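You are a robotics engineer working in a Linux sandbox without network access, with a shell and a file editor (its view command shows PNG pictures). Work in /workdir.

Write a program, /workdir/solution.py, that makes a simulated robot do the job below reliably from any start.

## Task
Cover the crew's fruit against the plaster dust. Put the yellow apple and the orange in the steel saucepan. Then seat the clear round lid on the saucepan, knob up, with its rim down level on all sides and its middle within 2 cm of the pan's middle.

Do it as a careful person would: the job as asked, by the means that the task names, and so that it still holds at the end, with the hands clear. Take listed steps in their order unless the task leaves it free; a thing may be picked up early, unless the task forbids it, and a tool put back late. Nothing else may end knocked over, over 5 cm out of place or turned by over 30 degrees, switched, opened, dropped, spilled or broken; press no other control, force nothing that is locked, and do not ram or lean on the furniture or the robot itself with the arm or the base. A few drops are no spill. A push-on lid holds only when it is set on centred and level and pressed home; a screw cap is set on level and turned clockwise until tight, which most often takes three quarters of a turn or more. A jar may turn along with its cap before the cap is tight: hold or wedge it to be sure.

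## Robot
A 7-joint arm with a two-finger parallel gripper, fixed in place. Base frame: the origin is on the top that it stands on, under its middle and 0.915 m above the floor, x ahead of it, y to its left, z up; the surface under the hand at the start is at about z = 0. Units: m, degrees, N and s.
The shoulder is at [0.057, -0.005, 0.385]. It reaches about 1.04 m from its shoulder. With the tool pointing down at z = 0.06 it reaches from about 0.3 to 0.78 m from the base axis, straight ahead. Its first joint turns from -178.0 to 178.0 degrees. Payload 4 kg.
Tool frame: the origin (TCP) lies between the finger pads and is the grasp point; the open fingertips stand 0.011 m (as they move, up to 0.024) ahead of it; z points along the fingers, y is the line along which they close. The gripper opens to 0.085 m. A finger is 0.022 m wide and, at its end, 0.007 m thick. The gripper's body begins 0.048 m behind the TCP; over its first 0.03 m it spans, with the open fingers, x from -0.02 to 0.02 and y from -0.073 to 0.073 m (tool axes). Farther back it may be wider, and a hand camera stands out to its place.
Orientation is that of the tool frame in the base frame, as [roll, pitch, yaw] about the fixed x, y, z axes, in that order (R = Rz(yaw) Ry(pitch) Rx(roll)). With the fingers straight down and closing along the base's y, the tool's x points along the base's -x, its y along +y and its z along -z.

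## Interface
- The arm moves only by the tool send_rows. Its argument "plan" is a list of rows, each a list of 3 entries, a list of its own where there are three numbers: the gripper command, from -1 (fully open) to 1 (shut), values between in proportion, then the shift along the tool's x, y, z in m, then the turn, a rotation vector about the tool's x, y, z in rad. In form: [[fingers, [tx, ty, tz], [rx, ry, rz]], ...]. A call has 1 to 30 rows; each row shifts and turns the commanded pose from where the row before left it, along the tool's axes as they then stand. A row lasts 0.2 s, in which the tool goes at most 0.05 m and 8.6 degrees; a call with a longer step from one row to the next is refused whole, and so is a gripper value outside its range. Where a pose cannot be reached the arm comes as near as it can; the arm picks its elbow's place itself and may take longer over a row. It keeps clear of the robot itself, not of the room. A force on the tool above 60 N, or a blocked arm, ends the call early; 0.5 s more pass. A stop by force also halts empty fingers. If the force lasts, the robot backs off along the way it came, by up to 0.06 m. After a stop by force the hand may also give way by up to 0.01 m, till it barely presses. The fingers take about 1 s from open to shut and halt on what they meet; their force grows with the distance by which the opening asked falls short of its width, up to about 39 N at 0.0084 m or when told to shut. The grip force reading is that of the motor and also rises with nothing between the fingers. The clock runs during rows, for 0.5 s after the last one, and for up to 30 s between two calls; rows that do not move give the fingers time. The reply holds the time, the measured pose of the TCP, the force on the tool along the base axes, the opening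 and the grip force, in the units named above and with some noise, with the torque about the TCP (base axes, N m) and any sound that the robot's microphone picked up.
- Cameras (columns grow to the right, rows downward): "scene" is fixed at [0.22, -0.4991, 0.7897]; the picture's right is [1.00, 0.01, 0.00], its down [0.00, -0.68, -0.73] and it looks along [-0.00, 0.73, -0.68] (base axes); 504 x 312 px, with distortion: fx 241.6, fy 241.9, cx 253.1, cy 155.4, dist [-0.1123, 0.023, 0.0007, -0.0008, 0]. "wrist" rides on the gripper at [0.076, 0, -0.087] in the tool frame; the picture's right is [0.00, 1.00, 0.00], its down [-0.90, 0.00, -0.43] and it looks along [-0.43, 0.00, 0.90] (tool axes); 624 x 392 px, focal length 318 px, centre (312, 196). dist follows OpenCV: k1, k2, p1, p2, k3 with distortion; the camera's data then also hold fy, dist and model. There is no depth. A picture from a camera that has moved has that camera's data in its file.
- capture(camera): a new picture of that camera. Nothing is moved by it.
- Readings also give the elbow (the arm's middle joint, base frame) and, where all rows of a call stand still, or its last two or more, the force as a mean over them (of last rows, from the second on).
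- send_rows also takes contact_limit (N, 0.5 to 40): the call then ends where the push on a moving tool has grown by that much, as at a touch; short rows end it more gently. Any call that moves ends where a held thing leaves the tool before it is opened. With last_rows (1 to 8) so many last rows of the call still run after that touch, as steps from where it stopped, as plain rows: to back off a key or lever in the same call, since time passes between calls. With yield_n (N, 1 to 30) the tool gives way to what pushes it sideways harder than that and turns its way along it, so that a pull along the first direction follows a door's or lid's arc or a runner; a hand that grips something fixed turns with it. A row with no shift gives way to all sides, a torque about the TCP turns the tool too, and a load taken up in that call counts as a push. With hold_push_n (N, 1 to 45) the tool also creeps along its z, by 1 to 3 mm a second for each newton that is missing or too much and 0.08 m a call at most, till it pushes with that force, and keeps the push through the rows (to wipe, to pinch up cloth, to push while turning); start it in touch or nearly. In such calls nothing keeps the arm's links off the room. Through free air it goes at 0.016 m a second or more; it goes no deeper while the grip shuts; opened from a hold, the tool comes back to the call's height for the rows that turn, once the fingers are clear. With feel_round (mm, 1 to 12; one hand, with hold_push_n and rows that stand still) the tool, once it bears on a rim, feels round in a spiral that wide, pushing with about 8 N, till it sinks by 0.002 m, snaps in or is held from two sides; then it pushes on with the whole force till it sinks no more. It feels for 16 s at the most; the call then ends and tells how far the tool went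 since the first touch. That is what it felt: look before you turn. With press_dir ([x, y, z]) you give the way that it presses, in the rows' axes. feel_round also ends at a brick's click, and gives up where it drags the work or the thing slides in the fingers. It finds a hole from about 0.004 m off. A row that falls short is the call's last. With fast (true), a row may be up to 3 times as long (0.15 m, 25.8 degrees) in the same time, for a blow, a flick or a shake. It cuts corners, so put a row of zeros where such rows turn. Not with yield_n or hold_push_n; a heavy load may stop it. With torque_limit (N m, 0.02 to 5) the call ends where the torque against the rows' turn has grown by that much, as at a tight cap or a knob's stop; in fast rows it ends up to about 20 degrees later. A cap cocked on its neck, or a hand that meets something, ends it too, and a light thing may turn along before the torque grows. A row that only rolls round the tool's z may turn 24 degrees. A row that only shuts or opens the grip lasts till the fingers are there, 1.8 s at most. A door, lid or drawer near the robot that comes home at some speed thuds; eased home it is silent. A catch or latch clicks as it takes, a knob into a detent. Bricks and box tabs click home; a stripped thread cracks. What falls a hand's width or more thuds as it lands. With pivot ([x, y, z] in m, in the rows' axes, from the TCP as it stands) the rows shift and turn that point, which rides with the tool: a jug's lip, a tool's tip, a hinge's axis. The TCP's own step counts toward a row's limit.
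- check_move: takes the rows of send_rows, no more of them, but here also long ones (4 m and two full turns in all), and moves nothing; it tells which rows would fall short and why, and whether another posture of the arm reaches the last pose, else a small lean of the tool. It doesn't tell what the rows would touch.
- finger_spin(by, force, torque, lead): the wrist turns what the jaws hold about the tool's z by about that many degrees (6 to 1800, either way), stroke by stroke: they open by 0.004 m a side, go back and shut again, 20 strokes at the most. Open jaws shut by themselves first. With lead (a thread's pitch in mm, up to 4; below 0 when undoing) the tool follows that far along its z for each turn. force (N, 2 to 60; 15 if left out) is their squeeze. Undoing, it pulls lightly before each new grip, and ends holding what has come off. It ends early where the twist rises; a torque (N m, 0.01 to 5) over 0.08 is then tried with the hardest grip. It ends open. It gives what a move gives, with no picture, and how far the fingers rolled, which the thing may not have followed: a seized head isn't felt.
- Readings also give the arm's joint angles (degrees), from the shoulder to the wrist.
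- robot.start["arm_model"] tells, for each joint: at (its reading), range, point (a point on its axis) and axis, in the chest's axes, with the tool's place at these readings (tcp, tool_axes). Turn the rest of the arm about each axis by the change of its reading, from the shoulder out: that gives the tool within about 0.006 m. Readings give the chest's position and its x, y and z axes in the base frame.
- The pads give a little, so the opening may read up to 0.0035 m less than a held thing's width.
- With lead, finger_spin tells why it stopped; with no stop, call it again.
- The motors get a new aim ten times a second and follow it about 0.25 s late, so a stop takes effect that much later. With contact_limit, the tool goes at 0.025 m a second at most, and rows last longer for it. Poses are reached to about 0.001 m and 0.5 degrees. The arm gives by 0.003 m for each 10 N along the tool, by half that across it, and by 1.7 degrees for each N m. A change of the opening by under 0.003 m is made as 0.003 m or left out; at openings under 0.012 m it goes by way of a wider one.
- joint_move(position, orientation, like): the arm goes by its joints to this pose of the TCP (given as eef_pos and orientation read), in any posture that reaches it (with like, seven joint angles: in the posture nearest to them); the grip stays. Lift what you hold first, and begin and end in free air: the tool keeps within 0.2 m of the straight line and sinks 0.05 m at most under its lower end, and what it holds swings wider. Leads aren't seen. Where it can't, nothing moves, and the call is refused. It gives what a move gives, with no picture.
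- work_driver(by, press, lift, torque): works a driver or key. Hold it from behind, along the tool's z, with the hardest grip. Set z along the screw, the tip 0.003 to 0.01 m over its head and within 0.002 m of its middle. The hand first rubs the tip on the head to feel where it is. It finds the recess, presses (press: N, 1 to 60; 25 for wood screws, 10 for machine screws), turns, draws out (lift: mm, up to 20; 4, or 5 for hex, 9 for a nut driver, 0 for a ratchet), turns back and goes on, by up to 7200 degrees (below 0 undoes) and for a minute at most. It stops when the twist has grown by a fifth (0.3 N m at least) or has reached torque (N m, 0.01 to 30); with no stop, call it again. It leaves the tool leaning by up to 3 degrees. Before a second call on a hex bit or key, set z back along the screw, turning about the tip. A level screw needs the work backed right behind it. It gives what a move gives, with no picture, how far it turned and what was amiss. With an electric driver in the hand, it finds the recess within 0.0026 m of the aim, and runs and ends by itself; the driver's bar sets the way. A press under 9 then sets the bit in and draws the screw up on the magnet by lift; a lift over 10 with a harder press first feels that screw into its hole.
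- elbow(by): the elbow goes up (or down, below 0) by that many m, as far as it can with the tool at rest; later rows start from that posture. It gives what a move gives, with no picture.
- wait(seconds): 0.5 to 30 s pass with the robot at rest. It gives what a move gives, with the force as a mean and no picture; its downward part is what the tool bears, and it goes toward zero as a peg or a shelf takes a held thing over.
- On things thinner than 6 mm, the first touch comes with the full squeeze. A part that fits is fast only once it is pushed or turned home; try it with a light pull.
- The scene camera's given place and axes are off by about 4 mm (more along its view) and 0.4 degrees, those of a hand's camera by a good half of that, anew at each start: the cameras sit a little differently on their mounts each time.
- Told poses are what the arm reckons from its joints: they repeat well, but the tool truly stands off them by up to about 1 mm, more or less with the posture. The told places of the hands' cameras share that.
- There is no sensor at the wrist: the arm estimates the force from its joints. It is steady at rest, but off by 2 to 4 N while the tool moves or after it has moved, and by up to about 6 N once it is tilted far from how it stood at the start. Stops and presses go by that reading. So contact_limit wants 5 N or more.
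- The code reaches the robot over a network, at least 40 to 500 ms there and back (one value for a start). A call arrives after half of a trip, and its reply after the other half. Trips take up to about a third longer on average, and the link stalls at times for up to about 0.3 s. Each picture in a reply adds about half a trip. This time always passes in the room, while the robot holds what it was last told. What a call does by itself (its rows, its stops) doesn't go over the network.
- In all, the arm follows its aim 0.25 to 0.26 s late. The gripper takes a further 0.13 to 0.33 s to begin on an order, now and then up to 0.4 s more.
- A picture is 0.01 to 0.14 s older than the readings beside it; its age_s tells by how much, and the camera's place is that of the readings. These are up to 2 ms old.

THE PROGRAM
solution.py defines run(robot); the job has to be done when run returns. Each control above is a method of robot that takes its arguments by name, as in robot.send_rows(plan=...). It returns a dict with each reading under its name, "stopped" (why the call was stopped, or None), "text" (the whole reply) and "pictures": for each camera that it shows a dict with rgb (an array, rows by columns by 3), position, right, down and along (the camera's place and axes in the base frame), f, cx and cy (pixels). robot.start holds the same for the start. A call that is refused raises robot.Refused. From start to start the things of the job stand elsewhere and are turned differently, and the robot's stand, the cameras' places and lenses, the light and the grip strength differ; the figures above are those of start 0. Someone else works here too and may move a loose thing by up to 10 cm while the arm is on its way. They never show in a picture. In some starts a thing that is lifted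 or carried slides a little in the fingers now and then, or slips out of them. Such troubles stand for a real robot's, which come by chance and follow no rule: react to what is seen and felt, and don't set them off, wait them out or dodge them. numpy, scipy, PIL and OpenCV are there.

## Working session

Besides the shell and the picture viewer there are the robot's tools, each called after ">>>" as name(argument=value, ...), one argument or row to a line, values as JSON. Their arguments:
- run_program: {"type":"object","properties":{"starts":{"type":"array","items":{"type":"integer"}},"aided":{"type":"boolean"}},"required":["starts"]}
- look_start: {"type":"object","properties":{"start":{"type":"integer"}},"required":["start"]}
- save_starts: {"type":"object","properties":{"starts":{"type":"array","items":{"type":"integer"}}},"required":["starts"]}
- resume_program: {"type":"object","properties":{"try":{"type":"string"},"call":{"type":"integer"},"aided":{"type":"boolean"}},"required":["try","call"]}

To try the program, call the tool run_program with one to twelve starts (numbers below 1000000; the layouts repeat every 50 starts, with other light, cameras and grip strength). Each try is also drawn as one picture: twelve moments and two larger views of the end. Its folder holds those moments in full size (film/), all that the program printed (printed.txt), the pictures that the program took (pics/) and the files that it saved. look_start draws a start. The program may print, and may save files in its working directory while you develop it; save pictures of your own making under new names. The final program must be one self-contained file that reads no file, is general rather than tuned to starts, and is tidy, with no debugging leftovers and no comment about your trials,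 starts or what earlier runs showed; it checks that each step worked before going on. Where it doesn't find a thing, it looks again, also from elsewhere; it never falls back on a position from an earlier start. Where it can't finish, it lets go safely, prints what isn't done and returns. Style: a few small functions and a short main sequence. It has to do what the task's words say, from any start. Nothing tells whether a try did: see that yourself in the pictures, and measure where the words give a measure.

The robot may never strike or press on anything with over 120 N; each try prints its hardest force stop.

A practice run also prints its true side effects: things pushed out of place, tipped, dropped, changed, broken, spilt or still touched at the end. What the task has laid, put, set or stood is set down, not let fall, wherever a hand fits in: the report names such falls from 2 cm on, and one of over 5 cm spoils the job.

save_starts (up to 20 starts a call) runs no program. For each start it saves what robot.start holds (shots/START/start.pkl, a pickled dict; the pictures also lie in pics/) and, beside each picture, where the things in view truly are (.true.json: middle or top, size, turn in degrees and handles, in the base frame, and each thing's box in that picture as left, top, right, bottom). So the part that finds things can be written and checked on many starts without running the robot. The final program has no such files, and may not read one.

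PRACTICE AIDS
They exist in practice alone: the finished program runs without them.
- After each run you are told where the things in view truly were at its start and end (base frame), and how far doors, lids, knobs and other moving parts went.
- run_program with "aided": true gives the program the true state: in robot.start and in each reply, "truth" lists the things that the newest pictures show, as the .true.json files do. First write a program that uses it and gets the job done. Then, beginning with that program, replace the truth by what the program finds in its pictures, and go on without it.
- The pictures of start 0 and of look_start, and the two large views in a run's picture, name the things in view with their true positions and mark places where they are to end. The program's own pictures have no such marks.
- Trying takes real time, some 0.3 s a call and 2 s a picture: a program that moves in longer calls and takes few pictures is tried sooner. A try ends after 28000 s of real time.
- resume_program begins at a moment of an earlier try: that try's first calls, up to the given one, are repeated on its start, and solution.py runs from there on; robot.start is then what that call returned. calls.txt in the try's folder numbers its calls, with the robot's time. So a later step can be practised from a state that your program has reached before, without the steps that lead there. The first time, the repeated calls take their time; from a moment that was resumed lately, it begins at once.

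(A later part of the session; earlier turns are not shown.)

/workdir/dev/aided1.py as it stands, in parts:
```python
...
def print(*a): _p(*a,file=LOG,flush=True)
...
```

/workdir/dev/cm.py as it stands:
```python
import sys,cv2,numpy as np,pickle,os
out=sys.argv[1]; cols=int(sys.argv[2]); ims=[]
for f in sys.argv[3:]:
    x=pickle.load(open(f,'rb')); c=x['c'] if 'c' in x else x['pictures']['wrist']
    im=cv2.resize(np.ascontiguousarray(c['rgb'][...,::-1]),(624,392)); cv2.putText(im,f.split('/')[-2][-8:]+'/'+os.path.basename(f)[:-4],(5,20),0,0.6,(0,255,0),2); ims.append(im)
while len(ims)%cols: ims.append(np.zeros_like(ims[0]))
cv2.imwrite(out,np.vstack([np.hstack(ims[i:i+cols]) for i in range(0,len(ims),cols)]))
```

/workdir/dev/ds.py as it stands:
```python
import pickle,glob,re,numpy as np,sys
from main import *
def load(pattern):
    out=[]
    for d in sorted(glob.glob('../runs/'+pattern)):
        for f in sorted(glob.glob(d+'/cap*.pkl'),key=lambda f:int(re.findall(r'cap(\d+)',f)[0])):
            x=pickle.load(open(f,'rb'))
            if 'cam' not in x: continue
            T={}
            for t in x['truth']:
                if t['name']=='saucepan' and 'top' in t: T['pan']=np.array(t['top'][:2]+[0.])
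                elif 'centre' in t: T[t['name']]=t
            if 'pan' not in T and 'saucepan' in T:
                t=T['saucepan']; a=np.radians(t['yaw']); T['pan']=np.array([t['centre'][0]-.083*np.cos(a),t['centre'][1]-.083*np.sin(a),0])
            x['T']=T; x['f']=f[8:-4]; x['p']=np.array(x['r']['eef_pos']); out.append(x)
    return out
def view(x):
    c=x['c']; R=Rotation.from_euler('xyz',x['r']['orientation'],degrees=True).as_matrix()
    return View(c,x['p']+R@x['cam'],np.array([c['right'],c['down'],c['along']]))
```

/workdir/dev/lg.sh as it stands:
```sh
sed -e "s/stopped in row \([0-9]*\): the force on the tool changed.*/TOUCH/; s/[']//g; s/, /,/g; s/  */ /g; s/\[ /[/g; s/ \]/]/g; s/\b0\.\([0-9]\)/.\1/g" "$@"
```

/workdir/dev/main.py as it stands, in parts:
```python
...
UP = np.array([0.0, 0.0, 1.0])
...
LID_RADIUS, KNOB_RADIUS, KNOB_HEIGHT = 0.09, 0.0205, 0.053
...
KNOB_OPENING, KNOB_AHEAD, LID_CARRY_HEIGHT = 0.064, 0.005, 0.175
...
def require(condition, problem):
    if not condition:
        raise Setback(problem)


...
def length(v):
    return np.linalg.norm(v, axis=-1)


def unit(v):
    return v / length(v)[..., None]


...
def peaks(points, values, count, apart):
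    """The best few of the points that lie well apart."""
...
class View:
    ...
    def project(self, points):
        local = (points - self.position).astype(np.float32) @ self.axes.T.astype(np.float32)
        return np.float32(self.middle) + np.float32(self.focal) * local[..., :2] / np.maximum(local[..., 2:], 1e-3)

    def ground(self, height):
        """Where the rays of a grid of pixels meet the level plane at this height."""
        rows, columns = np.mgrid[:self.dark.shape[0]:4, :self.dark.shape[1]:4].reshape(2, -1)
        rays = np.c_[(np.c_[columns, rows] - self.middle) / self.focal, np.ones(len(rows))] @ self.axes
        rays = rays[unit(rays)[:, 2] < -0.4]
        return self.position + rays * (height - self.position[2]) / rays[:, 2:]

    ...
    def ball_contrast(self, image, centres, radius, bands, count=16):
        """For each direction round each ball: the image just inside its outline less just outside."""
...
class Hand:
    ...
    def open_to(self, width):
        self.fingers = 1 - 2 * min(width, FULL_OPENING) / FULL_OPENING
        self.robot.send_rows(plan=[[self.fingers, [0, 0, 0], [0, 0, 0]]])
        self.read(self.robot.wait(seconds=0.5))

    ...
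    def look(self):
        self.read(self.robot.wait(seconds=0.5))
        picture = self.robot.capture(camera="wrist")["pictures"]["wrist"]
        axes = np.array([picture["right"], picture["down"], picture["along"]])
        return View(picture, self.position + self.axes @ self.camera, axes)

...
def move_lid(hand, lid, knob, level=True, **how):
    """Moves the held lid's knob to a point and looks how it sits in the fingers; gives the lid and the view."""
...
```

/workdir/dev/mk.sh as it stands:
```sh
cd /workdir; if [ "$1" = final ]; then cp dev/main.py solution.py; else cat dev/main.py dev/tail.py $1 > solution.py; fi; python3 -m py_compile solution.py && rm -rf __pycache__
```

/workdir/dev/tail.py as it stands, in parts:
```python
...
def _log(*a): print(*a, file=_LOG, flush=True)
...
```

View /workdir/dev/v.png

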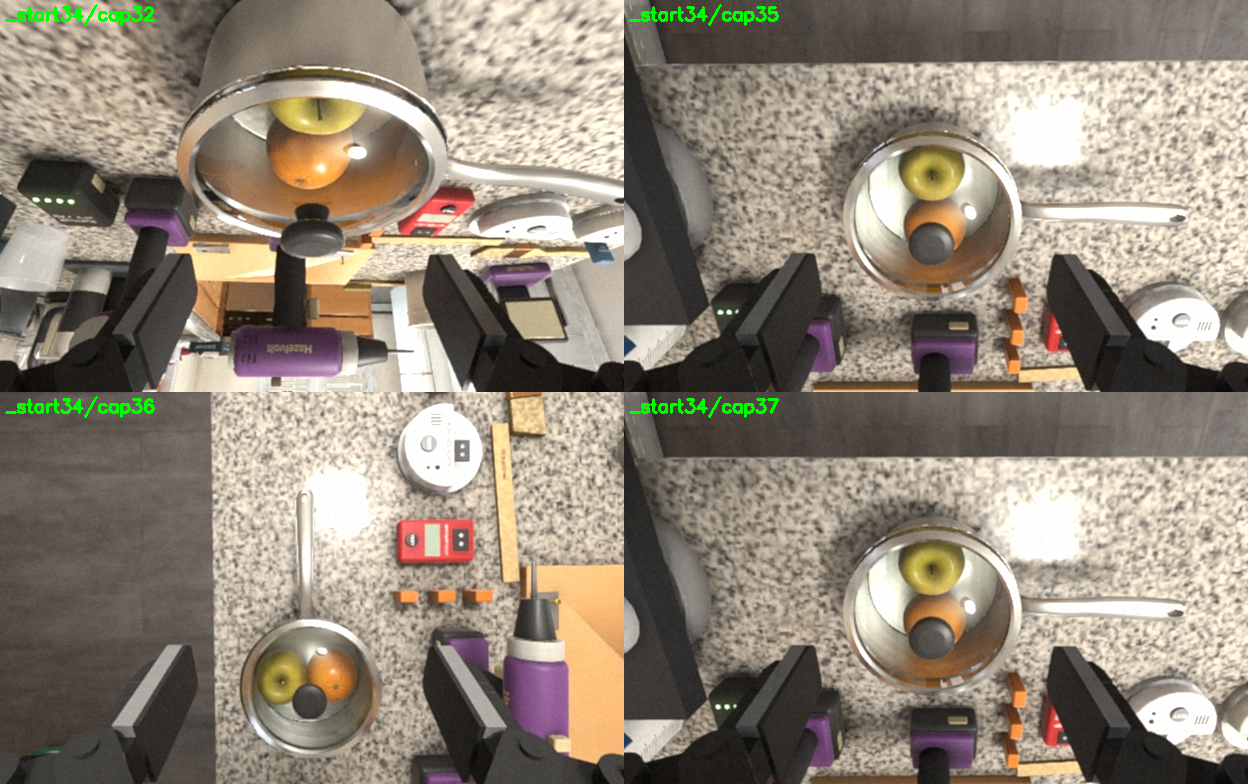

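```bash
cd /workdir; cat > dev/x_drop.py <<'E'
import os as _os, re as _re
_DROPS = {0: (0.03, 0.0), 1: (0.06, 0.004), 2: (0.10, -0.003), 3: (0.15, 0.003), 4: (0.20, -0.002), 5: (0.26, 0.002), 6: (0.30, 0.0), 7: (0.33, 0.0), 8: (0.365, 0.0), 9: (0.0, 0.0)}
_done = []
_centre = centre_lid
def centre_lid(hand, pan, lid):
    if not _done:
        _done.append(1)
        m = _re.findall(r'start(\d+)', _os.getcwd())
        k = int(m[-1]) % 10 if m else int(abs(hand.camera[0]) * 1e7) % 10
        a, b = _DROPS[k]
        _log('INJECT', _os.getcwd(), k, a, b)
        lid, _ = move_lid(hand, lid, pan.centre + a * pan.along + b * np.cross(UP, pan.along) + LID_CARRY_HEIGHT * UP, step=0.03)
        hand.open_to(0.06); hand.look(); hand.open_to(0)
        require(False, 'injected drop')
    return _centre(hand, pan, lid)
E
bash dev/mk.sh dev/x_drop.py
```

```text
(no output)
```

>>> run_program(
  starts=[30,31,32,33,34,35,36,37],
  aided=true,
)

```text
start 30: the program ran to its end; ended at 381 s after 170 calls; force stops 0; side effects: none; picture: runs/020_start30/film.png
truly, at the start (base frame, m): apple middle [0.859, 0.072, 0.033], turned -75.0 degrees; saucepan top [0.4, 0.0, 0.005], turned 0.0 degrees; orange middle [1.003, 0.032, 0.036], turned -129.0 degrees; saucepan lid middle [0.64, 0.02, 0.029], turned 180.0 degrees; saucepan middle [0.483, 0.0, 0.049], turned 0.0 degrees; cordless driver chuck middle [0.496, -0.23, 0.19], turned to -0.0 degrees (shut 0.0, open 360.0); cordless driver direction switch middle [0.388, -0.23, 0.222], slid to 0.0 (shut 0.0, open 0.012)
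truly, at the end (base frame, m): apple middle [0.401, 0.039, 0.038], turned 15.0 degrees; orange middle [0.385, -0.035, 0.043], turned 137.0 degrees; saucepan lid middle [0.419, 0.0, 0.12], turned -170.0 degrees
truly, parts that move: cordless driver chuck turns from 0 (shut) to 360 (open) degrees: -0 at the start, -0 to -0 on the way, -0 at the end; cordless driver direction switch slides from 0 (shut) to 12 (open) mm: 0 at the start, 0 to 0 on the way, 0 at the end; cordless driver trigger slides from 0 (shut) to 7 (open) mm: -0 at the start, -0 to -0 on the way, -0 at the end; cordless drill direction switch slides from 0 (shut) to 12 (open) mm: 0 at the start, 0 to 0 on the way, 0 at the end; battery tester button slides from 0 (shut) to 3 (open) mm: -0 at the start, -0 to -0 on the way, -0 at the end; monoxide alarm test button slides from 0 (shut) to 3 (open) mm: -0 at the start, -0 to -0 on the way, -0 at the end; smoke alarm test button slides from 0 (shut) to 3 (open) mm: -0 at the start, -0 to -0 on the way, -0 at the end; cordless drill trigger slides from 0 (shut) to 7 (open) mm: -0 at the start, -0 to -0 on the way, -0 at the end
Setback: injected drop.
Not done: the lid is not seated on the saucepan (the lid is nowhere to be seen).

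start 31: the program ran to its end; ended at 352 s after 182 calls; force stops 0; side effects: none; picture: runs/020_start31/film.png
truly, at the start (base frame, m): apple middle [0.968, 0.118, 0.033], turned 82.0 degrees; saucepan top [0.4, 0.0, 0.005], turned 0.0 degrees; orange middle [0.94, -0.036, 0.036], turned -23.0 degrees; saucepan lid middle [0.64, 0.02, 0.029], turned 180.0 degrees; saucepan middle [0.483, 0.0, 0.049], turned 0.0 degrees
truly, at the end (base frame, m): apple middle [0.399, -0.033, 0.038], turned -15.0 degrees; orange middle [0.399, 0.04, 0.041], turned 68.0 degrees; saucepan lid middle [0.46, 0.003, 0.122], turned -171.0 degrees
truly, parts that move: cordless driver chuck turns from 0 (shut) to 360 (open) degrees: -0 at the start, -0 to -0 on the way, -0 at the end; cordless driver direction switch slides from 0 (shut) to 12 (open) mm: 0 at the start, 0 to 0 on the way, 0 at the end; battery tester button slides from 0 (shut) to 3 (open) mm: -0 at the start, -0 to -0 on the way, -0 at the end; cordless driver trigger slides from 0 (shut) to 7 (open) mm: -0 at the start, -0 to -0 on the way, -0 at the end; monoxide alarm test button slides from 0 (shut) to 3 (open) mm: -0 at the start, -0 to -0 on the way, -0 at the end; smoke alarm test button slides from 0 (shut) to 3 (open) mm: -0 at the start, -0 to -0 on the way, -0 at the end; work light head turns from 0 (shut) to 60 (open) degrees: 0 at the start, 0 to 0 on the way, 0 at the end; cordless drill trigger slides from 0 (shut) to 7 (open) mm: -0 at the start, -0 to -0 on the way, -0 at the end
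Setback: injected drop.
Not done: the lid is not seated on the saucepan (the lid is nowhere to be seen).

start 32: the program ran to its end; ended at 336 s after 172 calls; force stops 0; side effects: none; picture: runs/020_start32/film.png
truly, at the start (base frame, m): apple middle [0.833, 0.11, 0.033], turned 140.0 degrees; saucepan top [0.4, 0.0, 0.005], turned 0.0 degrees; orange middle [0.987, -0.04, 0.036], turned 34.0 degrees; saucepan lid middle [0.64, 0.02, 0.029], turned 180.0 degrees; cordless driver direction switch middle [0.388, -0.23, 0.222], slid to 0.0 (shut 0.0, open 0.012); cordless driver chuck middle [0.496, -0.23, 0.19], turned to -0.0 degrees (shut 0.0, open 360.0); cordless driver middle [0.409, -0.23, 0.131], turned -90.0 degrees; cordless drill middle [0.23, -0.209, 0.131], turned 180.0 degrees; loose hinge screw middle [0.505, -0.375, 0.036], slid to 0.0002 (shut 0.0, open 0.014); nine-volt battery middle [0.515, -0.26, 0.023], turned -90.0 degrees; battery pack middle [0.414, -0.23, 0.023], turned -90.0 degrees; nine-volt battery middle [0.515, -0.205, 0.023], turned -90.0 degrees; nine-volt battery middle [0.515, -0.15, 0.023], turned -90.0 degrees; battery tester button middle [0.6, -0.16, 0.027], slid to -0.0 (shut 0.0, open 0.003); battery tester middle [0.6, -0.2, 0.014], turned 180.0 degrees; spare cabinet door middle [0.38, -0.465, 0.013], turned 180.0 degrees
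truly, at the end (base frame, m): apple middle [0.402, 0.037, 0.038], turned -137.0 degrees; orange middle [0.398, -0.04, 0.042], turned -55.0 degrees; saucepan lid middle [0.503, -0.003, 0.122], turned 170.0 degrees; cordless driver chuck middle [0.496, -0.23, 0.19], turned to -0.0 degrees (shut 0.0, open 360.0); cordless driver middle [0.409, -0.23, 0.131], turned -90.0 degrees; cordless drill middle [0.23, -0.209, 0.131], turned 180.0 degrees; nine-volt battery middle [0.515, -0.15, 0.023], turned -90.0 degrees; saucepan middle [0.483, 0.0, 0.049], turned 0.0 degrees; nine-volt battery middle [0.515, -0.205, 0.023], turned -90.0 degrees; battery tester button middle [0.6, -0.16, 0.027], slid to -0.0 (shut 0.0, open 0.003); battery pack middle [0.414, -0.23, 0.023], turned -90.0 degrees; nine-volt battery middle [0.515, -0.26, 0.023], turned -90.0 degrees; battery tester middle [0.6, -0.2, 0.014], turned 180.0 degrees; monoxide alarm test button middle [0.74, -0.182, 0.039], slid to -0.0 (shut 0.0, open 0.003)
truly, parts that move: cordless driver direction switch slides from 0 (shut) to 12 (open) mm: 0 at the start, 0 to 0 on the way, 0 at the end; cordless driver chuck turns from 0 (shut) to 360 (open) degrees: -0 at the start, -0 to -0 on the way, -0 at the end; loose hinge screw slides from 0 (shut) to 14 (open) mm: 0.2 at the start, 0.2 to 0.2 on the way, 0.2 at the end; battery tester button slides from 0 (shut) to 3 (open) mm: -0 at the start, -0 to -0 on the way, -0 at the end; cordless driver trigger slides from 0 (shut) to 7 (open) mm: -0 at the start, -0 to -0 on the way, -0 at the end; monoxide alarm test button slides from 0 (shut) to 3 (open) mm: -0 at the start, -0 to -0 on the way, -0 at the end; smoke alarm test button slides from 0 (shut) to 3 (open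) mm: -0 at the start, -0 to -0 on the way, -0 at the end; work light head turns from 0 (shut) to 60 (open) degrees: 0 at the start, 0 to 0 on the way, 0 at the end
Setback: the lid is not where it was.
Setback: injected drop.
Not done: the lid is not seated on the saucepan (the saucepan can't be seen from above).

start 33: the program ran to its end; ended at 355 s after 183 calls; force stops 0; side effects: none; picture: runs/020_start33/film.png
truly, at the start (base frame, m): apple middle [0.992, 0.063, 0.033], turned 80.0 degrees; saucepan top [0.4, 0.0, 0.005], turned 0.0 degrees; orange middle [0.885, -0.003, 0.036], turned -169.0 degrees; saucepan lid middle [0.64, 0.02, 0.029], turned -180.0 degrees; saucepan middle [0.483, 0.0, 0.049], turned 0.0 degrees
truly, at the end (base frame, m): apple middle [0.399, -0.031, 0.038], turned -13.0 degrees; orange middle [0.399, 0.043, 0.041], turned -75.0 degrees; saucepan lid middle [0.4, -0.001, 0.116], turned -175.0 degrees; saucepan middle [0.483, 0.0, 0.049], turned 0.0 degrees; cordless driver direction switch middle [0.388, -0.23, 0.222], slid to 0.0 (shut 0.0, open 0.012); cordless drill direction switch middle [0.23, -0.188, 0.222], slid to 0.0 (shut 0.0, open 0.012); cordless driver chuck middle [0.497, -0.23, 0.19], turned to -0.0 degrees (shut 0.0, open 360.0); cordless driver middle [0.409, -0.23, 0.131], turned -90.0 degrees; cordless driver trigger middle [0.43, -0.23, 0.142], slid to -0.0 (shut 0.0, open 0.007); cordless drill middle [0.23, -0.209, 0.131], turned -180.0 degrees; nine-volt battery middle [0.515, -0.15, 0.023], turned -90.0 degrees; nine-volt battery middle [0.515, -0.205, 0.023], turned -90.0 degrees; battery pack middle [0.414, -0.23, 0.023], turned -90.0 degrees; battery tester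 button middle [0.6, -0.16, 0.027], slid to -0.0 (shut 0.0, open 0.003); cordless drill chuck middle [0.23, -0.298, 0.19], turned to -0.0 degrees (shut 0.0, open 360.0); battery pack middle [0.23, -0.214, 0.023], turned -180.0 degrees
truly, parts that move: cordless driver chuck turns from 0 (shut) to 360 (open) degrees: -0 at the start, -0 to -0 on the way, -0 at the end; cordless driver direction switch slides from 0 (shut) to 12 (open) mm: 0 at the start, 0 to 0 on the way, 0 at the end; cordless drill direction switch slides from 0 (shut) to 12 (open) mm: 0 at the start, 0 to 0 on the way, 0 at the end; battery tester button slides from 0 (shut) to 3 (open) mm: -0 at the start, -0 to -0 on the way, -0 at the end; cordless driver trigger slides from 0 (shut) to 7 (open) mm: -0 at the start, -0 to -0 on the way, -0 at the end; monoxide alarm test button slides from 0 (shut) to 3 (open) mm: -0 at the start, -0 to -0 on the way, -0 at the end; smoke alarm test button slides from 0 (shut) to 3 (open) mm: -0 at the start, -0 to -0 on the way, -0 at the end; cordless drill trigger slides from 0 (shut) to 7 (open) mm: -0 at the start, -0 to -0 on the way, -0 at the end
Setback: injected drop.
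Done: the apple and the orange are in the saucepan, and the lid is seated on it.

start 34: the program ran to its end; ended at 274 s after 163 calls; force stops 0; side effects: none; picture: runs/020_start34/film.png
truly, at the start (base frame, m): apple middle [0.861, 0.064, 0.033], turned -151.0 degrees; saucepan top [0.4, 0.0, 0.005], turned 0.0 degrees; orange middle [0.906, -0.075, 0.036], turned 113.0 degrees; saucepan lid middle [0.64, 0.02, 0.029], turned -180.0 degrees; saucepan middle [0.483, 0.0, 0.049], turned 0.0 degrees
truly, at the end (base frame, m): apple middle [0.399, 0.035, 0.038], turned -63.0 degrees; orange middle [0.405, -0.038, 0.041], turned 39.0 degrees; saucepan lid middle [0.401, -0.005, 0.116], turned -177.0 degrees; saucepan middle [0.485, 0.004, 0.049], turned 6.0 degrees; cordless driver direction switch middle [0.388, -0.23, 0.222], slid to 0.0 (shut 0.0, open 0.012); cordless drill direction switch middle [0.23, -0.188, 0.222], slid to 0.0 (shut 0.0, open 0.012); cordless driver chuck middle [0.497, -0.23, 0.19], turned to -0.0 degrees (shut 0.0, open 360.0); cordless driver middle [0.409, -0.23, 0.131], turned -90.0 degrees; cordless driver trigger middle [0.43, -0.23, 0.142], slid to -0.0 (shut 0.0, open 0.007); cordless drill middle [0.23, -0.209, 0.131], turned -180.0 degrees; nine-volt battery middle [0.515, -0.15, 0.023], turned -90.0 degrees; cordless drill trigger middle [0.23, -0.23, 0.142], slid to -0.0 (shut 0.0, open 0.007); nine-volt battery middle [0.515, -0.205, 0.023], turned -90.0 degrees; battery pack middle [0.414, -0.23, 0.023], turned -90.0 degrees; battery tester button middle [0.6, -0.166, 0.027], slid to -0.0 (shut 0.0, open 0.003); cordless drill chuck middle [0.23, -0.298, 0.19], turned to -0.0 degrees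 (shut 0.0, open 360.0)
truly, parts that move: cordless driver chuck turns from 0 (shut) to 360 (open) degrees: -0 at the start, -0 to -0 on the way, -0 at the end; cordless driver direction switch slides from 0 (shut) to 12 (open) mm: 0 at the start, 0 to 0 on the way, 0 at the end; cordless drill direction switch slides from 0 (shut) to 12 (open) mm: 0 at the start, 0 to 0 on the way, 0 at the end; battery tester button slides from 0 (shut) to 3 (open) mm: -0 at the start, -0 to -0 on the way, -0 at the end; cordless driver trigger slides from 0 (shut) to 7 (open) mm: -0 at the start, -0 to -0 on the way, -0 at the end; cordless drill chuck turns from 0 (shut) to 360 (open) degrees: -0 at the start, -0 to -0 on the way, -0 at the end; monoxide alarm test button slides from 0 (shut) to 3 (open) mm: -0 at the start, -0 to -0 on the way, -0 at the end; smoke alarm test button slides from 0 (shut) to 3 (open) mm: -0 at the start, -0 to -0 on the way, -0 at the end
Setback: injected drop.
Done: the apple and the orange are in the saucepan, and the lid is seated on it.

start 35: the program ran to its end; ended at 291 s after 163 calls; force stops 0; side effects: none; picture: runs/020_start35/film.png
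truly, at the start (base frame, m): apple middle [0.898, 0.069, 0.033], turned -39.0 degrees; saucepan top [0.4, 0.0, 0.005], turned 0.0 degrees; orange middle [0.89, -0.068, 0.036], turned -74.0 degrees; saucepan lid middle [0.64, 0.02, 0.029], turned 180.0 degrees; cordless driver direction switch middle [0.388, -0.23, 0.222], slid to 0.0 (shut 0.0, open 0.012); cordless driver chuck middle [0.496, -0.23, 0.19], turned to -0.0 degrees (shut 0.0, open 360.0); saucepan middle [0.483, 0.0, 0.049], turned 0.0 degrees; cordless driver middle [0.409, -0.23, 0.131], turned -90.0 degrees; cordless drill direction switch middle [0.23, -0.188, 0.222], slid to 0.0 (shut 0.0, open 0.012); cordless driver trigger middle [0.43, -0.23, 0.142], slid to -0.0 (shut 0.0, open 0.007); cordless drill middle [0.23, -0.209, 0.131], turned 180.0 degrees; nine-volt battery middle [0.515, -0.15, 0.023], turned -90.0 degrees; battery tester button middle [0.6, -0.16, 0.027], slid to -0.0 (shut 0.0, open 0.003); nine-volt battery middle [0.515, -0.205, 0.023], turned -90.0 degrees; cordless drill chuck middle [0.23, -0.298, 0.19], turned to -0.0 degrees (shut 0.0, open 360.0); battery pack middle [0.414, -0.23, 0.023], turned -90.0 degrees
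truly, at the end (base frame, m): apple middle [0.402, -0.036, 0.038], turned -132.0 degrees; orange middle [0.411, 0.038, 0.042], turned 23.0 degrees; saucepan lid middle [0.399, -0.001, 0.116], turned 125.0 degrees; saucepan middle [0.482, 0.0, 0.049], turned 0.0 degrees; cordless driver direction switch middle [0.388, -0.23, 0.222], slid to 0.0 (shut 0.0, open 0.012); cordless drill direction switch middle [0.23, -0.188, 0.222], slid to 0.0 (shut 0.0, open 0.012); cordless driver middle [0.409, -0.23, 0.131], turned -90.0 degrees; cordless driver chuck middle [0.496, -0.23, 0.19], turned to -0.0 degrees (shut 0.0, open 360.0); cordless driver trigger middle [0.43, -0.23, 0.142], slid to -0.0 (shut 0.0, open 0.007); cordless drill middle [0.23, -0.209, 0.131], turned 180.0 degrees; nine-volt battery middle [0.515, -0.15, 0.023], turned -90.0 degrees; battery pack middle [0.414, -0.23, 0.023], turned -90.0 degrees; cordless drill chuck middle [0.23, -0.298, 0.19], turned to -0.0 degrees (shut 0.0, open 360.0); nine-volt battery middle [0.515, -0.205, 0.023], turned -90.0 degrees; battery tester button middle [0.6, -0.16, 0.027], slid to -0.0 (shut 0.0, open 0.003); battery pack middle [0.23, -0.214, 0.023], turned 180.0 degrees
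truly, parts that move: cordless driver direction switch slides from 0 (shut) to 12 (open) mm: 0 at the start, 0 to 0 on the way, 0 at the end; cordless driver chuck turns from 0 (shut) to 360 (open) degrees: -0 at the start, -0 to -0 on the way, -0 at the end; cordless drill direction switch slides from 0 (shut) to 12 (open) mm: 0 at the start, 0 to 0 on the way, 0 at the end; cordless driver trigger slides from 0 (shut) to 7 (open) mm: -0 at the start, -0 to -0 on the way, -0 at the end; battery tester button slides from 0 (shut) to 3 (open) mm: -0 at the start, -0 to -0 on the way, -0 at the end; cordless drill chuck turns from 0 (shut) to 360 (open) degrees: -0 at the start, -0 to -0 on the way, -0 at the end; monoxide alarm test button slides from 0 (shut) to 3 (open) mm: -0 at the start, -0 to -0 on the way, -0 at the end; smoke alarm test button slides from 0 (shut) to 3 (open) mm: -0 at the start, -0 to -0 on the way, -0 at the end
Setback: injected drop.
Done: the apple and the orange are in the saucepan, and the lid is seated on it.

start 36: the program ran to its end; ended at 280 s after 163 calls; force stops 0; side effects: none; picture: runs/020_start36/film.png
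truly, at the start (base frame, m): apple middle [0.801, 0.101, 0.033], turned 9.0 degrees; saucepan top [0.4, 0.0, 0.005], turned 0.0 degrees; orange middle [0.891, -0.075, 0.036], turned 49.0 degrees; saucepan lid middle [0.64, 0.02, 0.029], turned -180.0 degrees; cordless driver chuck middle [0.497, -0.23, 0.19], turned to -0.0 degrees (shut 0.0, open 360.0); cordless driver middle [0.409, -0.23, 0.131], turned -90.0 degrees; cordless driver trigger middle [0.43, -0.23, 0.142], slid to -0.0 (shut 0.0, open 0.007); saucepan middle [0.483, 0.0, 0.049], turned 0.0 degrees; nine-volt battery middle [0.515, -0.15, 0.023], turned -90.0 degrees; cordless drill middle [0.23, -0.209, 0.131], turned -180.0 degrees; battery tester button middle [0.6, -0.16, 0.027], slid to -0.0 (shut 0.0, open 0.003); nine-volt battery middle [0.515, -0.205, 0.023], turned -90.0 degrees; battery pack middle [0.414, -0.23, 0.023], turned -90.0 degrees; cordless drill chuck middle [0.23, -0.298, 0.19], turned to -0.0 degrees (shut 0.0, open 360.0); battery tester middle [0.6, -0.2, 0.014], turned -180.0 degrees; nine-volt battery middle [0.515, -0.26, 0.023], turned -90.0 degrees
truly, at the end (base frame, m): apple middle [0.398, 0.041, 0.038], turned 91.0 degrees; orange middle [0.394, -0.041, 0.041], turned -39.0 degrees; saucepan lid middle [0.398, 0.001, 0.116], turned -179.0 degrees; saucepan middle [0.481, 0.0, 0.049], turned 0.0 degrees; cordless driver direction switch middle [0.388, -0.23, 0.222], slid to 0.0 (shut 0.0, open 0.012); cordless drill direction switch middle [0.23, -0.188, 0.222], slid to 0.0 (shut 0.0, open 0.012); cordless driver chuck middle [0.497, -0.23, 0.19], turned to -0.0 degrees (shut 0.0, open 360.0); cordless driver middle [0.409, -0.23, 0.131], turned -90.0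 degrees; cordless driver trigger middle [0.43, -0.23, 0.142], slid to -0.0 (shut 0.0, open 0.007); cordless drill middle [0.23, -0.209, 0.131], turned -180.0 degrees; nine-volt battery middle [0.515, -0.15, 0.023], turned -90.0 degrees; battery pack middle [0.414, -0.23, 0.023], turned -90.0 degrees; nine-volt battery middle [0.515, -0.205, 0.023], turned -90.0 degrees; cordless drill chuck middle [0.23, -0.298, 0.19], turned to -0.0 degrees (shut 0.0, open 360.0); battery tester button middle [0.6, -0.16, 0.027], slid to -0.0 (shut 0.0, open 0.003); battery pack middle [0.23, -0.214, 0.023], turned -180.0 degrees
truly, parts that move: cordless driver chuck turns from 0 (shut) to 360 (open) degrees: -0 at the start, -0 to -0 on the way, -0 at the end; cordless driver trigger slides from 0 (shut) to 7 (open) mm: -0 at the start, -0 to -0 on the way, -0 at the end; battery tester button slides from 0 (shut) to 3 (open) mm: -0 at the start, -0 to -0 on the way, -0 at the end; cordless drill chuck turns from 0 (shut) to 360 (open) degrees: -0 at the start, -0 to -0 on the way, -0 at the end; monoxide alarm test button slides from 0 (shut) to 3 (open) mm: -0 at the start, -0 to -0 on the way, -0 at the end; smoke alarm test button slides from 0 (shut) to 3 (open) mm: -0 at the start, -0 to -0 on the way, -0 at the end; work light head turns from 0 (shut) to 60 (open) degrees: 0 at the start, 0 to 0 on the way, 0 at the end; cordless driver direction switch slides from 0 (shut) to 12 (open) mm: 0 at the start, 0 to 0 on the way, 0 at the end
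Setback: injected drop.
Done: the apple and the orange are in the saucepan, and the lid is seated on it.

start 37: the program ran to its end; ended at 328 s after 228 calls; force stops 0; side effects: none; picture: runs/020_start37/film.png
truly, at the start (base frame, m): apple middle [0.814, 0.023, 0.033], turned 27.0 degrees; saucepan top [0.4, 0.0, 0.005], turned 0.0 degrees; orange middle [0.99, 0.047, 0.036], turned 113.0 degrees; saucepan lid middle [0.64, 0.02, 0.029], turned 180.0 degrees; cordless driver direction switch middle [0.388, -0.23, 0.222], slid to 0.0 (shut 0.0, open 0.012); cordless driver chuck middle [0.496, -0.23, 0.19], turned to -0.0 degrees (shut 0.0, open 360.0); cordless driver middle [0.409, -0.23, 0.131], turned -90.0 degrees; cordless driver trigger middle [0.43, -0.23, 0.142], slid to -0.0 (shut 0.0, open 0.007); cordless drill direction switch middle [0.23, -0.188, 0.222], slid to 0.0 (shut 0.0, open 0.012); saucepan middle [0.483, 0.0, 0.049], turned 0.0 degrees; cordless drill middle [0.23, -0.209, 0.131], turned 180.0 degrees; nine-volt battery middle [0.515, -0.15, 0.023], turned -90.0 degrees; battery tester button middle [0.6, -0.16, 0.027], slid to -0.0 (shut 0.0, open 0.003); nine-volt battery middle [0.515, -0.205, 0.023], turned -90.0 degrees; cordless drill chuck middle [0.23, -0.298, 0.19], turned to -0.0 degrees (shut 0.0, open 360.0); battery pack middle [0.414, -0.23, 0.023], turned -90.0 degrees
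truly, at the end (base frame, m): apple middle [0.398, 0.042, 0.038], turned 114.0 degrees; orange middle [0.39, -0.031, 0.042], turned 17.0 degrees; saucepan lid middle [0.399, -0.001, 0.116], turned 178.0 degrees; saucepan middle [0.482, 0.0, 0.049], turned 0.0 degrees; cordless drill direction switch middle [0.23, -0.188, 0.222], slid to 0.0 (shut 0.0, open 0.012); cordless driver direction switch middle [0.388, -0.23, 0.222], slid to 0.0 (shut 0.0, open 0.012); cordless drill middle [0.23, -0.209, 0.131], turned 180.0 degrees; cordless driver middle [0.409, -0.23, 0.131], turned -90.0 degrees; cordless driver trigger middle [0.43, -0.23, 0.142], slid to -0.0 (shut 0.0, open 0.007); cordless driver chuck middle [0.496, -0.23, 0.19], turned to -0.0 degrees (shut 0.0, open 360.0); nine-volt battery middle [0.515, -0.15, 0.023], turned -90.0 degrees; cordless drill chuck middle [0.23, -0.298, 0.19], turned to -0.0 degrees (shut 0.0, open 360.0); battery pack middle [0.23, -0.214, 0.023], turned 180.0 degrees; battery pack middle [0.414, -0.23, 0.023], turned -90.0 degrees; nine-volt battery middle [0.515, -0.205, 0.023], turned -90.0 degrees; battery tester button middle [0.6, -0.16, 0.027], slid to -0.0 (shut 0.0, open 0.003)
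truly, parts that move: cordless driver direction switch slides from 0 (shut) to 12 (open) mm: 0 at the start, 0 to 0 on the way, 0 at the end; cordless driver chuck turns from 0 (shut) to 360 (open) degrees: -0 at the start, -0 to -0 on the way, -0 at the end; cordless driver trigger slides from 0 (shut) to 7 (open) mm: -0 at the start, -0 to -0 on the way, -0 at the end; cordless drill direction switch slides from 0 (shut) to 12 (open) mm: 0 at the start, 0 to 0 on the way, 0 at the end; battery tester button slides from 0 (shut) to 3 (open) mm: -0 at the start, -0 to -0 on the way, -0 at the end; cordless drill chuck turns from 0 (shut) to 360 (open) degrees: -0 at the start, -0 to -0 on the way, -0 at the end; monoxide alarm test button slides from 0 (shut) to 3 (open) mm: -0 at the start, -0 to -0 on the way, -0 at the end; smoke alarm test button slides from 0 (shut) to 3 (open) mm: -0 at the start, -0 to -0 on the way, -0 at the end
Setback: the knob slid in the fingers.
Setback: the lid slipped out.
Setback: injected drop.
Done: the apple and the orange are in the saucepan, and the lid is seated on it.
```

```bash
cd /workdir; for s in 30 31 32 33 34 35 36 37; do echo "== $s"; bash dev/lg.sh runs/020_start$s/log.txt | sed -e 's/ple\[.*nge[^ ]* //' | sed -n '/INJECT/,$p' | grep -E "cap|=" | cut -c1-90 | sed -n '3,13p' | grep -v "see_fruit\|see_pan " | tr '\n' ';'; echo; done; f(){ bash dev/lg.sh runs/020_start$1/log.txt | sed -n '/INJECT/,$p' | grep -o "cap [0-9]*" | sed -n "$2p" | awk -v s=$1 '{printf "runs/020_start%s/cap%02d.pkl ", s, $2}'; }; python3 dev/cm.py dev/v.png 3 $(f 30 3) $(f 31 3) $(f 32 3) $(f 33 4) $(f 34 4) $(f 35 4)
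```

```text
== 30
 cap 26 lid[.419,.0,.12]11; cap 27 lid[.419,.0,.12]11; = see_pan_centre [.4299 .0034 0.] [.34,.34,.28,.28,.1]; cap 28 lid[.419,.0,.12]11; = see_lid None [.13,.12,.11]; = see_lid None [.16,.16,.08]; cap 29 lid[.419,.0,.12]11; = see_lid None [.13,.09,.08]; = see_lid None [.16,.13,.1];
== 31
 cap 26 lid[.46,.003,.122]; cap 27 lid[.46,.003,.122]; = see_pan_centre [.4005 -.0008 0.] [.31,.31,.31,.31,.22]; cap 28 lid[.46,.003,.122]; = see_lid None [.14,.14,.09]; = see_lid Lid c=[.4629 .004 .123] tilt .3 [.41,.15,.12]; cap 29 lid[.46,.003,.122]; = see_lid None [.12,.12,.09]; = see_lid None [.16,.15,.12];
== 32
 cap 31 lid[.503,-.003,.122]2; cap 32 lid[.503,-.003,.122]2; = see_pan_centre [.3994 -.0004 0.] [.36,.36,.36,.21,.09]; cap 33 lid[.503,-.003,.122]2; = see_pan_centre [.4003 -.0004 0.] [.34,.34,.34,.19,.11]; cap 34 lid[.503,-.003,.122]2; = see_pan_centre [.4976 -.0035 0.] [.35,.25,.25,.11,.1]; cap 35 lid[.503,-.003,.122]2;
== 33
 cap 26 lid[.544,.002,.123]1; cap 27 lid[.544,.002,.123]1; = see_pan_centre [.4013 -.0003 0.] [.34,.34,.34,.19,.1]; cap 28 lid[.544,.002,.123]1; = see_pan_centre [.3989 .0006 0.] [.35,.35,.21,.11,.1]; cap 29 lid[.544,.002,.123]1; = see_pan_centre [.5422 .0015 0.] [.32,.32,.32,.11,.09]; cap 30 lid[.544,.002,.123]1;
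== 34
 cap 26 lid[.597,-.077,.068]34; cap 27 lid[.597,-.077,.068]34; = see_pan_centre [.4015 -.0046 0.] [.39,.39,.39,.39,.1]; cap 28 lid[.597,-.077,.068]34; = see_lid None [.12,.09,.06]; = see_lid None [.15,.14,.1]; cap 29 lid[.597,-.077,.068]34; = see_lid None [.14,.06,.05]; = see_lid Lid c=[.5956 -.0776 .0695] tilt 33.8 [.33,.1,.07];
== 35
 cap 26 lid[.747,.001,.029]; cap 27 lid[.747,.001,.029]; = see_pan_centre [.3972 .0001 0.] [.41,.41,.41,.13,.12]; cap 28 lid[.747,.001,.029]; = see_lid Lid c=[.7452 .0007 .029] tilt .0 [.43,.14,.09]; cap 29 lid[.747,.001,.029]; = see_lid Lid c=[.7456 .0013 .029] tilt .0 [.42,.12,.11]; = choose ([.745 .0035 .0574],yaw 105 tilt -28); cap 30 lid[.747,.001,.029];
== 36
 cap 26 lid[.736,-.008,.029]; cap 27 lid[.736,-.008,.029]; = see_pan_centre [.3961 .0009 0.] [.38,.38,.11,.11,.11]; cap 28 lid[.736,-.008,.029]; = see_lid Lid c=[.7343 -.0068 .029] tilt .0 [.44,.13,.11]; cap 29 lid[.736,-.008,.029]; = see_lid Lid c=[.7351 -.0084 .029] tilt .0 [.47,.11,.06]; = choose ([.7351 -.0061 .0574],yaw 89 tilt -28); cap 30 lid[.736,-.008,.029];
== 37
 cap 43 lid[.741,-.003,.067]33; cap 44 lid[.741,-.003,.067]33; = see_pan_centre [.399 -.0007 0.] [.35,.35,.35,.35,.1]; cap 45 lid[.741,-.003,.067]33; = see_lid None [.14,.11,.09]; = see_lid Lid c=[.7403 -.0035 .0692] tilt 33.2 [.31,.16,.14]; cap 46 lid[.741,-.003,.067]33; = see_lid None [.15,.15,.11]; = see_lid Lid c=[.7398 -.0018 .0699] tilt 32.4 [.32,.16,.13];
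```

View /workdir/dev/v.png

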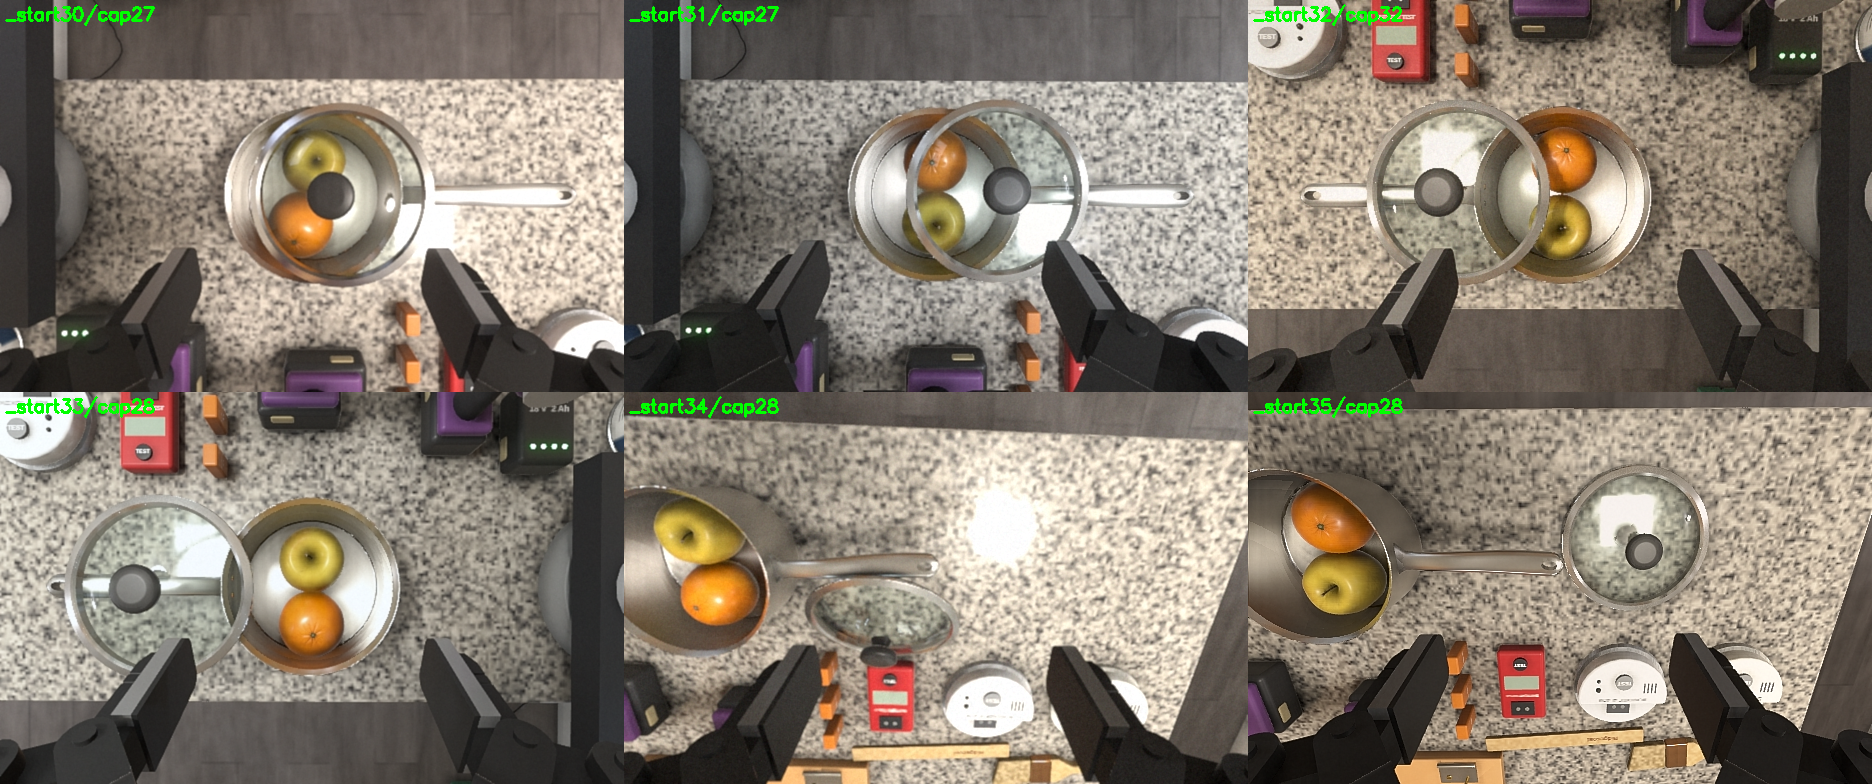

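```bash
cd /workdir/dev && cat > t_spot.py <<'E'
from ds import *
D=[x for p in ('018_*','019_*','020_*','015_start2[13]','017_start2[56]') for x in load(p) if x['p'][2]>.29 and 'saucepan lid' in x['T']]
rows=[]
for x in D:
    v=view(x); t=x['T']['saucepan lid']; k=np.array(t['handles'][0]); px=v.project(k[None])[0]
    if not(25<px[0]<600 and 25<px[1]<370) or unit(k-v.position)[2]>-.6: continue
    if px[1]>235 and (px[0]<215 or px[0]>410): continue
    rgb=x['c']['rgb'].astype(np.float32)/255
    val=cv2.GaussianBlur(np.sqrt(rgb.max(2)),(0,0),1.5); d2=1-val/np.percentile(val,75)
    def rank(img,hs,band,n):
        S=np.vstack([v.ground(h) for h in hs]); b=np.sort(v.ball_contrast(img,S,KNOB_RADIUS,band))[:,:n].mean(1)
        P=v.project(S); pk=peaks(P,b,8,22)
        r=[i for i,p in enumerate(pk) if length(p-px)<9]
        return r[0] if r else 9
    rows.append((x['f'],round(k[2],3),rank(v.dark,[.09],[.3],8),rank(d2,[.09],[.3],8),rank(d2,[.055,.135],[.3],8),rank(d2,[.055,.135],[.2],8),rank(d2,[.055,.135],[.2,.35],4),rank(d2,[.055,.1,.14],[.25],6),rank(v.dark,[.055,.135],[.3],8)))
R=np.array([r[2:] for r in rows]); z=np.array([r[1] for r in rows])
for name,m in (('low',z<.06),('mid',(z>=.06)&(z<.11)),('high',z>=.11)):
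    print(name,m.sum(),'rank0',(R[m]==0).sum(0),'<3',(R[m]<3).sum(0),'<5',(R[m]<5).sum(0))
for r in rows:
    if r[4]>2: print(r)
E
time python3 t_spot.py
```

```text
Traceback (most recent call last):
  File "/workdir/dev/t_spot.py", line 15, in <module>
    rows.append((x['f'],round(k[2],3),rank(v.dark,[.09],[.3],8),rank(d2,[.09],[.3],8),rank(d2,[.055,.135],[.3],8),rank(d2,[.055,.135],[.2],8),rank(d2,[.055,.135],[.2,.35],4),rank(d2,[.055,.1,.14],[.25],6),rank(v.dark,[.055,.135],[.3],8)))
                                                                                                                                                                              ~~~~^^^^^^^^^^^^^^^^^^^^^^^^^^
  File "/workdir/dev/t_spot.py", line 11, in rank
    S=np.vstack([v.ground(h) for h in hs]); b=np.sort(v.ball_contrast(img,S,KNOB_RADIUS,band))[:,:n].mean(1)
                                                      ~~~~~~~~~~~~~~~^^^^^^^^^^^^^^^^^^^^^^^^
  File "/workdir/dev/main.py", line 227, in ball_contrast
    return sum(band * (ring(1 - band) - ring(1 + band)) for band in bands) / sum(bands)
           ~~~^^^^^^^^^^^^^^^^^^^^^^^^^^^^^^^^^^^^^^^^^^^^^^^^^^^^^^^^^^^^
  File "/workdir/dev/main.py", line 227, in <genexpr>
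    return sum(band * (ring(1 - band) - ring(1 + band)) for band in bands) / sum(bands)
                       ~~~~^^^^^^^^^^
  File "/workdir/dev/main.py", line 226, in ring
    return self.sample(image, self.project(centres[:, None] + scale * spokes))
           ~~~~~~~~~~~^^^^^^^^^^^^^^^^^^^^^^^^^^^^^^^^^^^^^^^^^^^^^^^^^^^^^^^^
  File "/workdir/dev/main.py", line 186, in sample
    values = cv2.remap(image, pixels.reshape(len(pixels), -1, 2), None, cv2.INTER_LINEAR)
cv2.error: OpenCV(4.12.0) /io/opencv/modules/imgproc/src/imgwarp.cpp:1713: error: (-215:Assertion failed) dst.cols < SHRT_MAX && dst.rows < SHRT_MAX && src.cols < SHRT_MAX && src.rows < SHRT_MAX in function 'remap'


real	0m3.298s
user	0m1.470s
sys	0m0.851s
```

```bash
cd /workdir/dev && sed -i 's/,rank(d2,\[.055,.1,.14\],\[.25\],6)/,rank(d2,[.07,.125],[.25],6)/' t_spot.py && time python3 t_spot.py
```

```text
low 196 rank0 [ 93  86  63 134 118 108  75] <3 [128 126 160 188 191 174 170] <5 [140 136 193 193 193 189 193]
mid 5 rank0 [4 4 4 4 4 4 4] <3 [4 4 5 5 5 5 4] <5 [4 5 5 5 5 5 4]
high 56 rank0 [ 4 18 24 38 35 38  7] <3 [19 29 42 49 43 47 32] <5 [25 36 48 51 47 50 39]
('018_start12/cap05', np.float64(0.052), 1, 1, 3, 1, 1, 1, 3)
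('018_start12/cap06', np.float64(0.052), 7, 7, 5, 6, 4, 5, 7)
('018_start12/cap11', np.float64(0.052), 7, 9, 4, 2, 1, 4, 2)
('018_start3/cap02', np.float64(0.052), 5, 6, 3, 0, 0, 1, 3)
('018_start3/cap09', np.float64(0.052), 5, 7, 3, 1, 1, 1, 3)
('018_start3/cap16', np.float64(0.052), 9, 9, 3, 0, 1, 4, 3)
('018_start6/cap02', np.float64(0.052), 9, 9, 3, 3, 0, 3, 3)
('018_start6/cap09', np.float64(0.052), 9, 9, 3, 2, 0, 3, 3)
('018_start6/cap16', np.float64(0.052), 6, 7, 3, 0, 2, 3, 2)
('018_start7/cap09', np.float64(0.052), 5, 5, 3, 1, 0, 2, 2)
('018_start7/cap29', np.float64(0.052), 5, 6, 3, 1, 0, 2, 3)
('019_start16/cap36', np.float64(0.139), 9, 5, 9, 9, 9, 9, 9)
('019_start16/cap38', np.float64(0.139), 9, 4, 9, 5, 9, 9, 9)
('019_start16/cap40', np.float64(0.139), 9, 3, 9, 9, 9, 5, 9)
('019_start33/cap01', np.float64(0.052), 4, 4, 4, 2, 1, 1, 4)
('019_start33/cap35', np.float64(0.139), 9, 9, 9, 9, 7, 7, 9)
('019_start33/cap37', np.float64(0.139), 9, 9, 9, 9, 7, 9, 9)
('019_start34/cap16', np.float64(0.052), 9, 9, 3, 5, 2, 4, 3)
('020_start30/cap02', np.float64(0.052), 9, 9, 3, 3, 1, 4, 3)
('020_start30/cap03', np.float64(0.052), 2, 2, 3, 1, 1, 1, 2)
('020_start30/cap09', np.float64(0.052), 6, 9, 4, 2, 1, 4, 3)
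('020_start30/cap16', np.float64(0.052), 9, 9, 3, 4, 1, 4, 2)
('020_start30/cap29', np.float64(0.142), 9, 5, 9, 4, 9, 9, 9)
('020_start30/cap31', np.float64(0.142), 9, 4, 6, 3, 6, 4, 9)
('020_start30/cap32', np.float64(0.142), 4, 0, 5, 2, 6, 2, 9)
('020_start31/cap27', np.float64(0.146), 9, 9, 3, 0, 5, 0, 3)
('020_start31/cap31', np.float64(0.146), 9, 9, 3, 1, 3, 3, 6)
('020_start31/cap32', np.float64(0.146), 9, 2, 3, 2, 3, 1, 6)
('020_start31/cap33', np.float64(0.146), 9, 9, 3, 2, 4, 4, 4)
('020_start31/cap35', np.float64(0.146), 9, 9, 3, 1, 1, 1, 6)
('020_start32/cap02', np.float64(0.052), 7, 6, 3, 3, 1, 2, 3)
('020_start32/cap09', np.float64(0.052), 5, 6, 4, 2, 0, 2, 3)
('020_start32/cap10', np.float64(0.052), 0, 1, 3, 0, 0, 0, 1)
('020_start32/cap16', np.float64(0.052), 9, 9, 3, 0, 2, 2, 3)
('020_start32/cap21', np.float64(0.052), 9, 9, 9, 9, 9, 9, 9)
('020_start32/cap42', np.float64(0.145), 9, 9, 3, 1, 3, 1, 3)
('020_start33/cap01', np.float64(0.052), 4, 4, 4, 2, 1, 1, 4)
('020_start33/cap02', np.float64(0.052), 9, 9, 4, 0, 1, 2, 4)
('020_start33/cap09', np.float64(0.052), 6, 7, 3, 1, 1, 2, 3)
('020_start34/cap16', np.float64(0.052), 9, 9, 4, 2, 2, 5, 3)
('020_start35/cap09', np.float64(0.052), 6, 7, 3, 1, 1, 2, 2)
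('020_start37/cap02', np.float64(0.052), 7, 9, 3, 1, 1, 2, 2)
('020_start37/cap03', np.float64(0.052), 0, 0, 3, 0, 2, 0, 2)
('020_start37/cap09', np.float64(0.052), 5, 6, 4, 1, 1, 2, 3)
('015_start21/cap01', np.float64(0.052), 2, 4, 3, 1, 1, 1, 3)
('015_start21/cap14', np.float64(0.052), 9, 9, 3, 1, 2, 3, 1)
('015_start23/cap08', np.float64(0.052), 4, 6, 3, 0, 0, 0, 2)
('017_start25/cap03', np.float64(0.052), 1, 1, 3, 1, 1, 1, 2)
('017_start25/cap22', np.float64(0.052), 2, 3, 3, 1, 9, 1, 2)
('017_start26/cap04', np.float64(0.052), 5, 5, 9, 3, 9, 6, 9)
real	2m16.506s
user	2m3.527s
sys	0m11.265s
```

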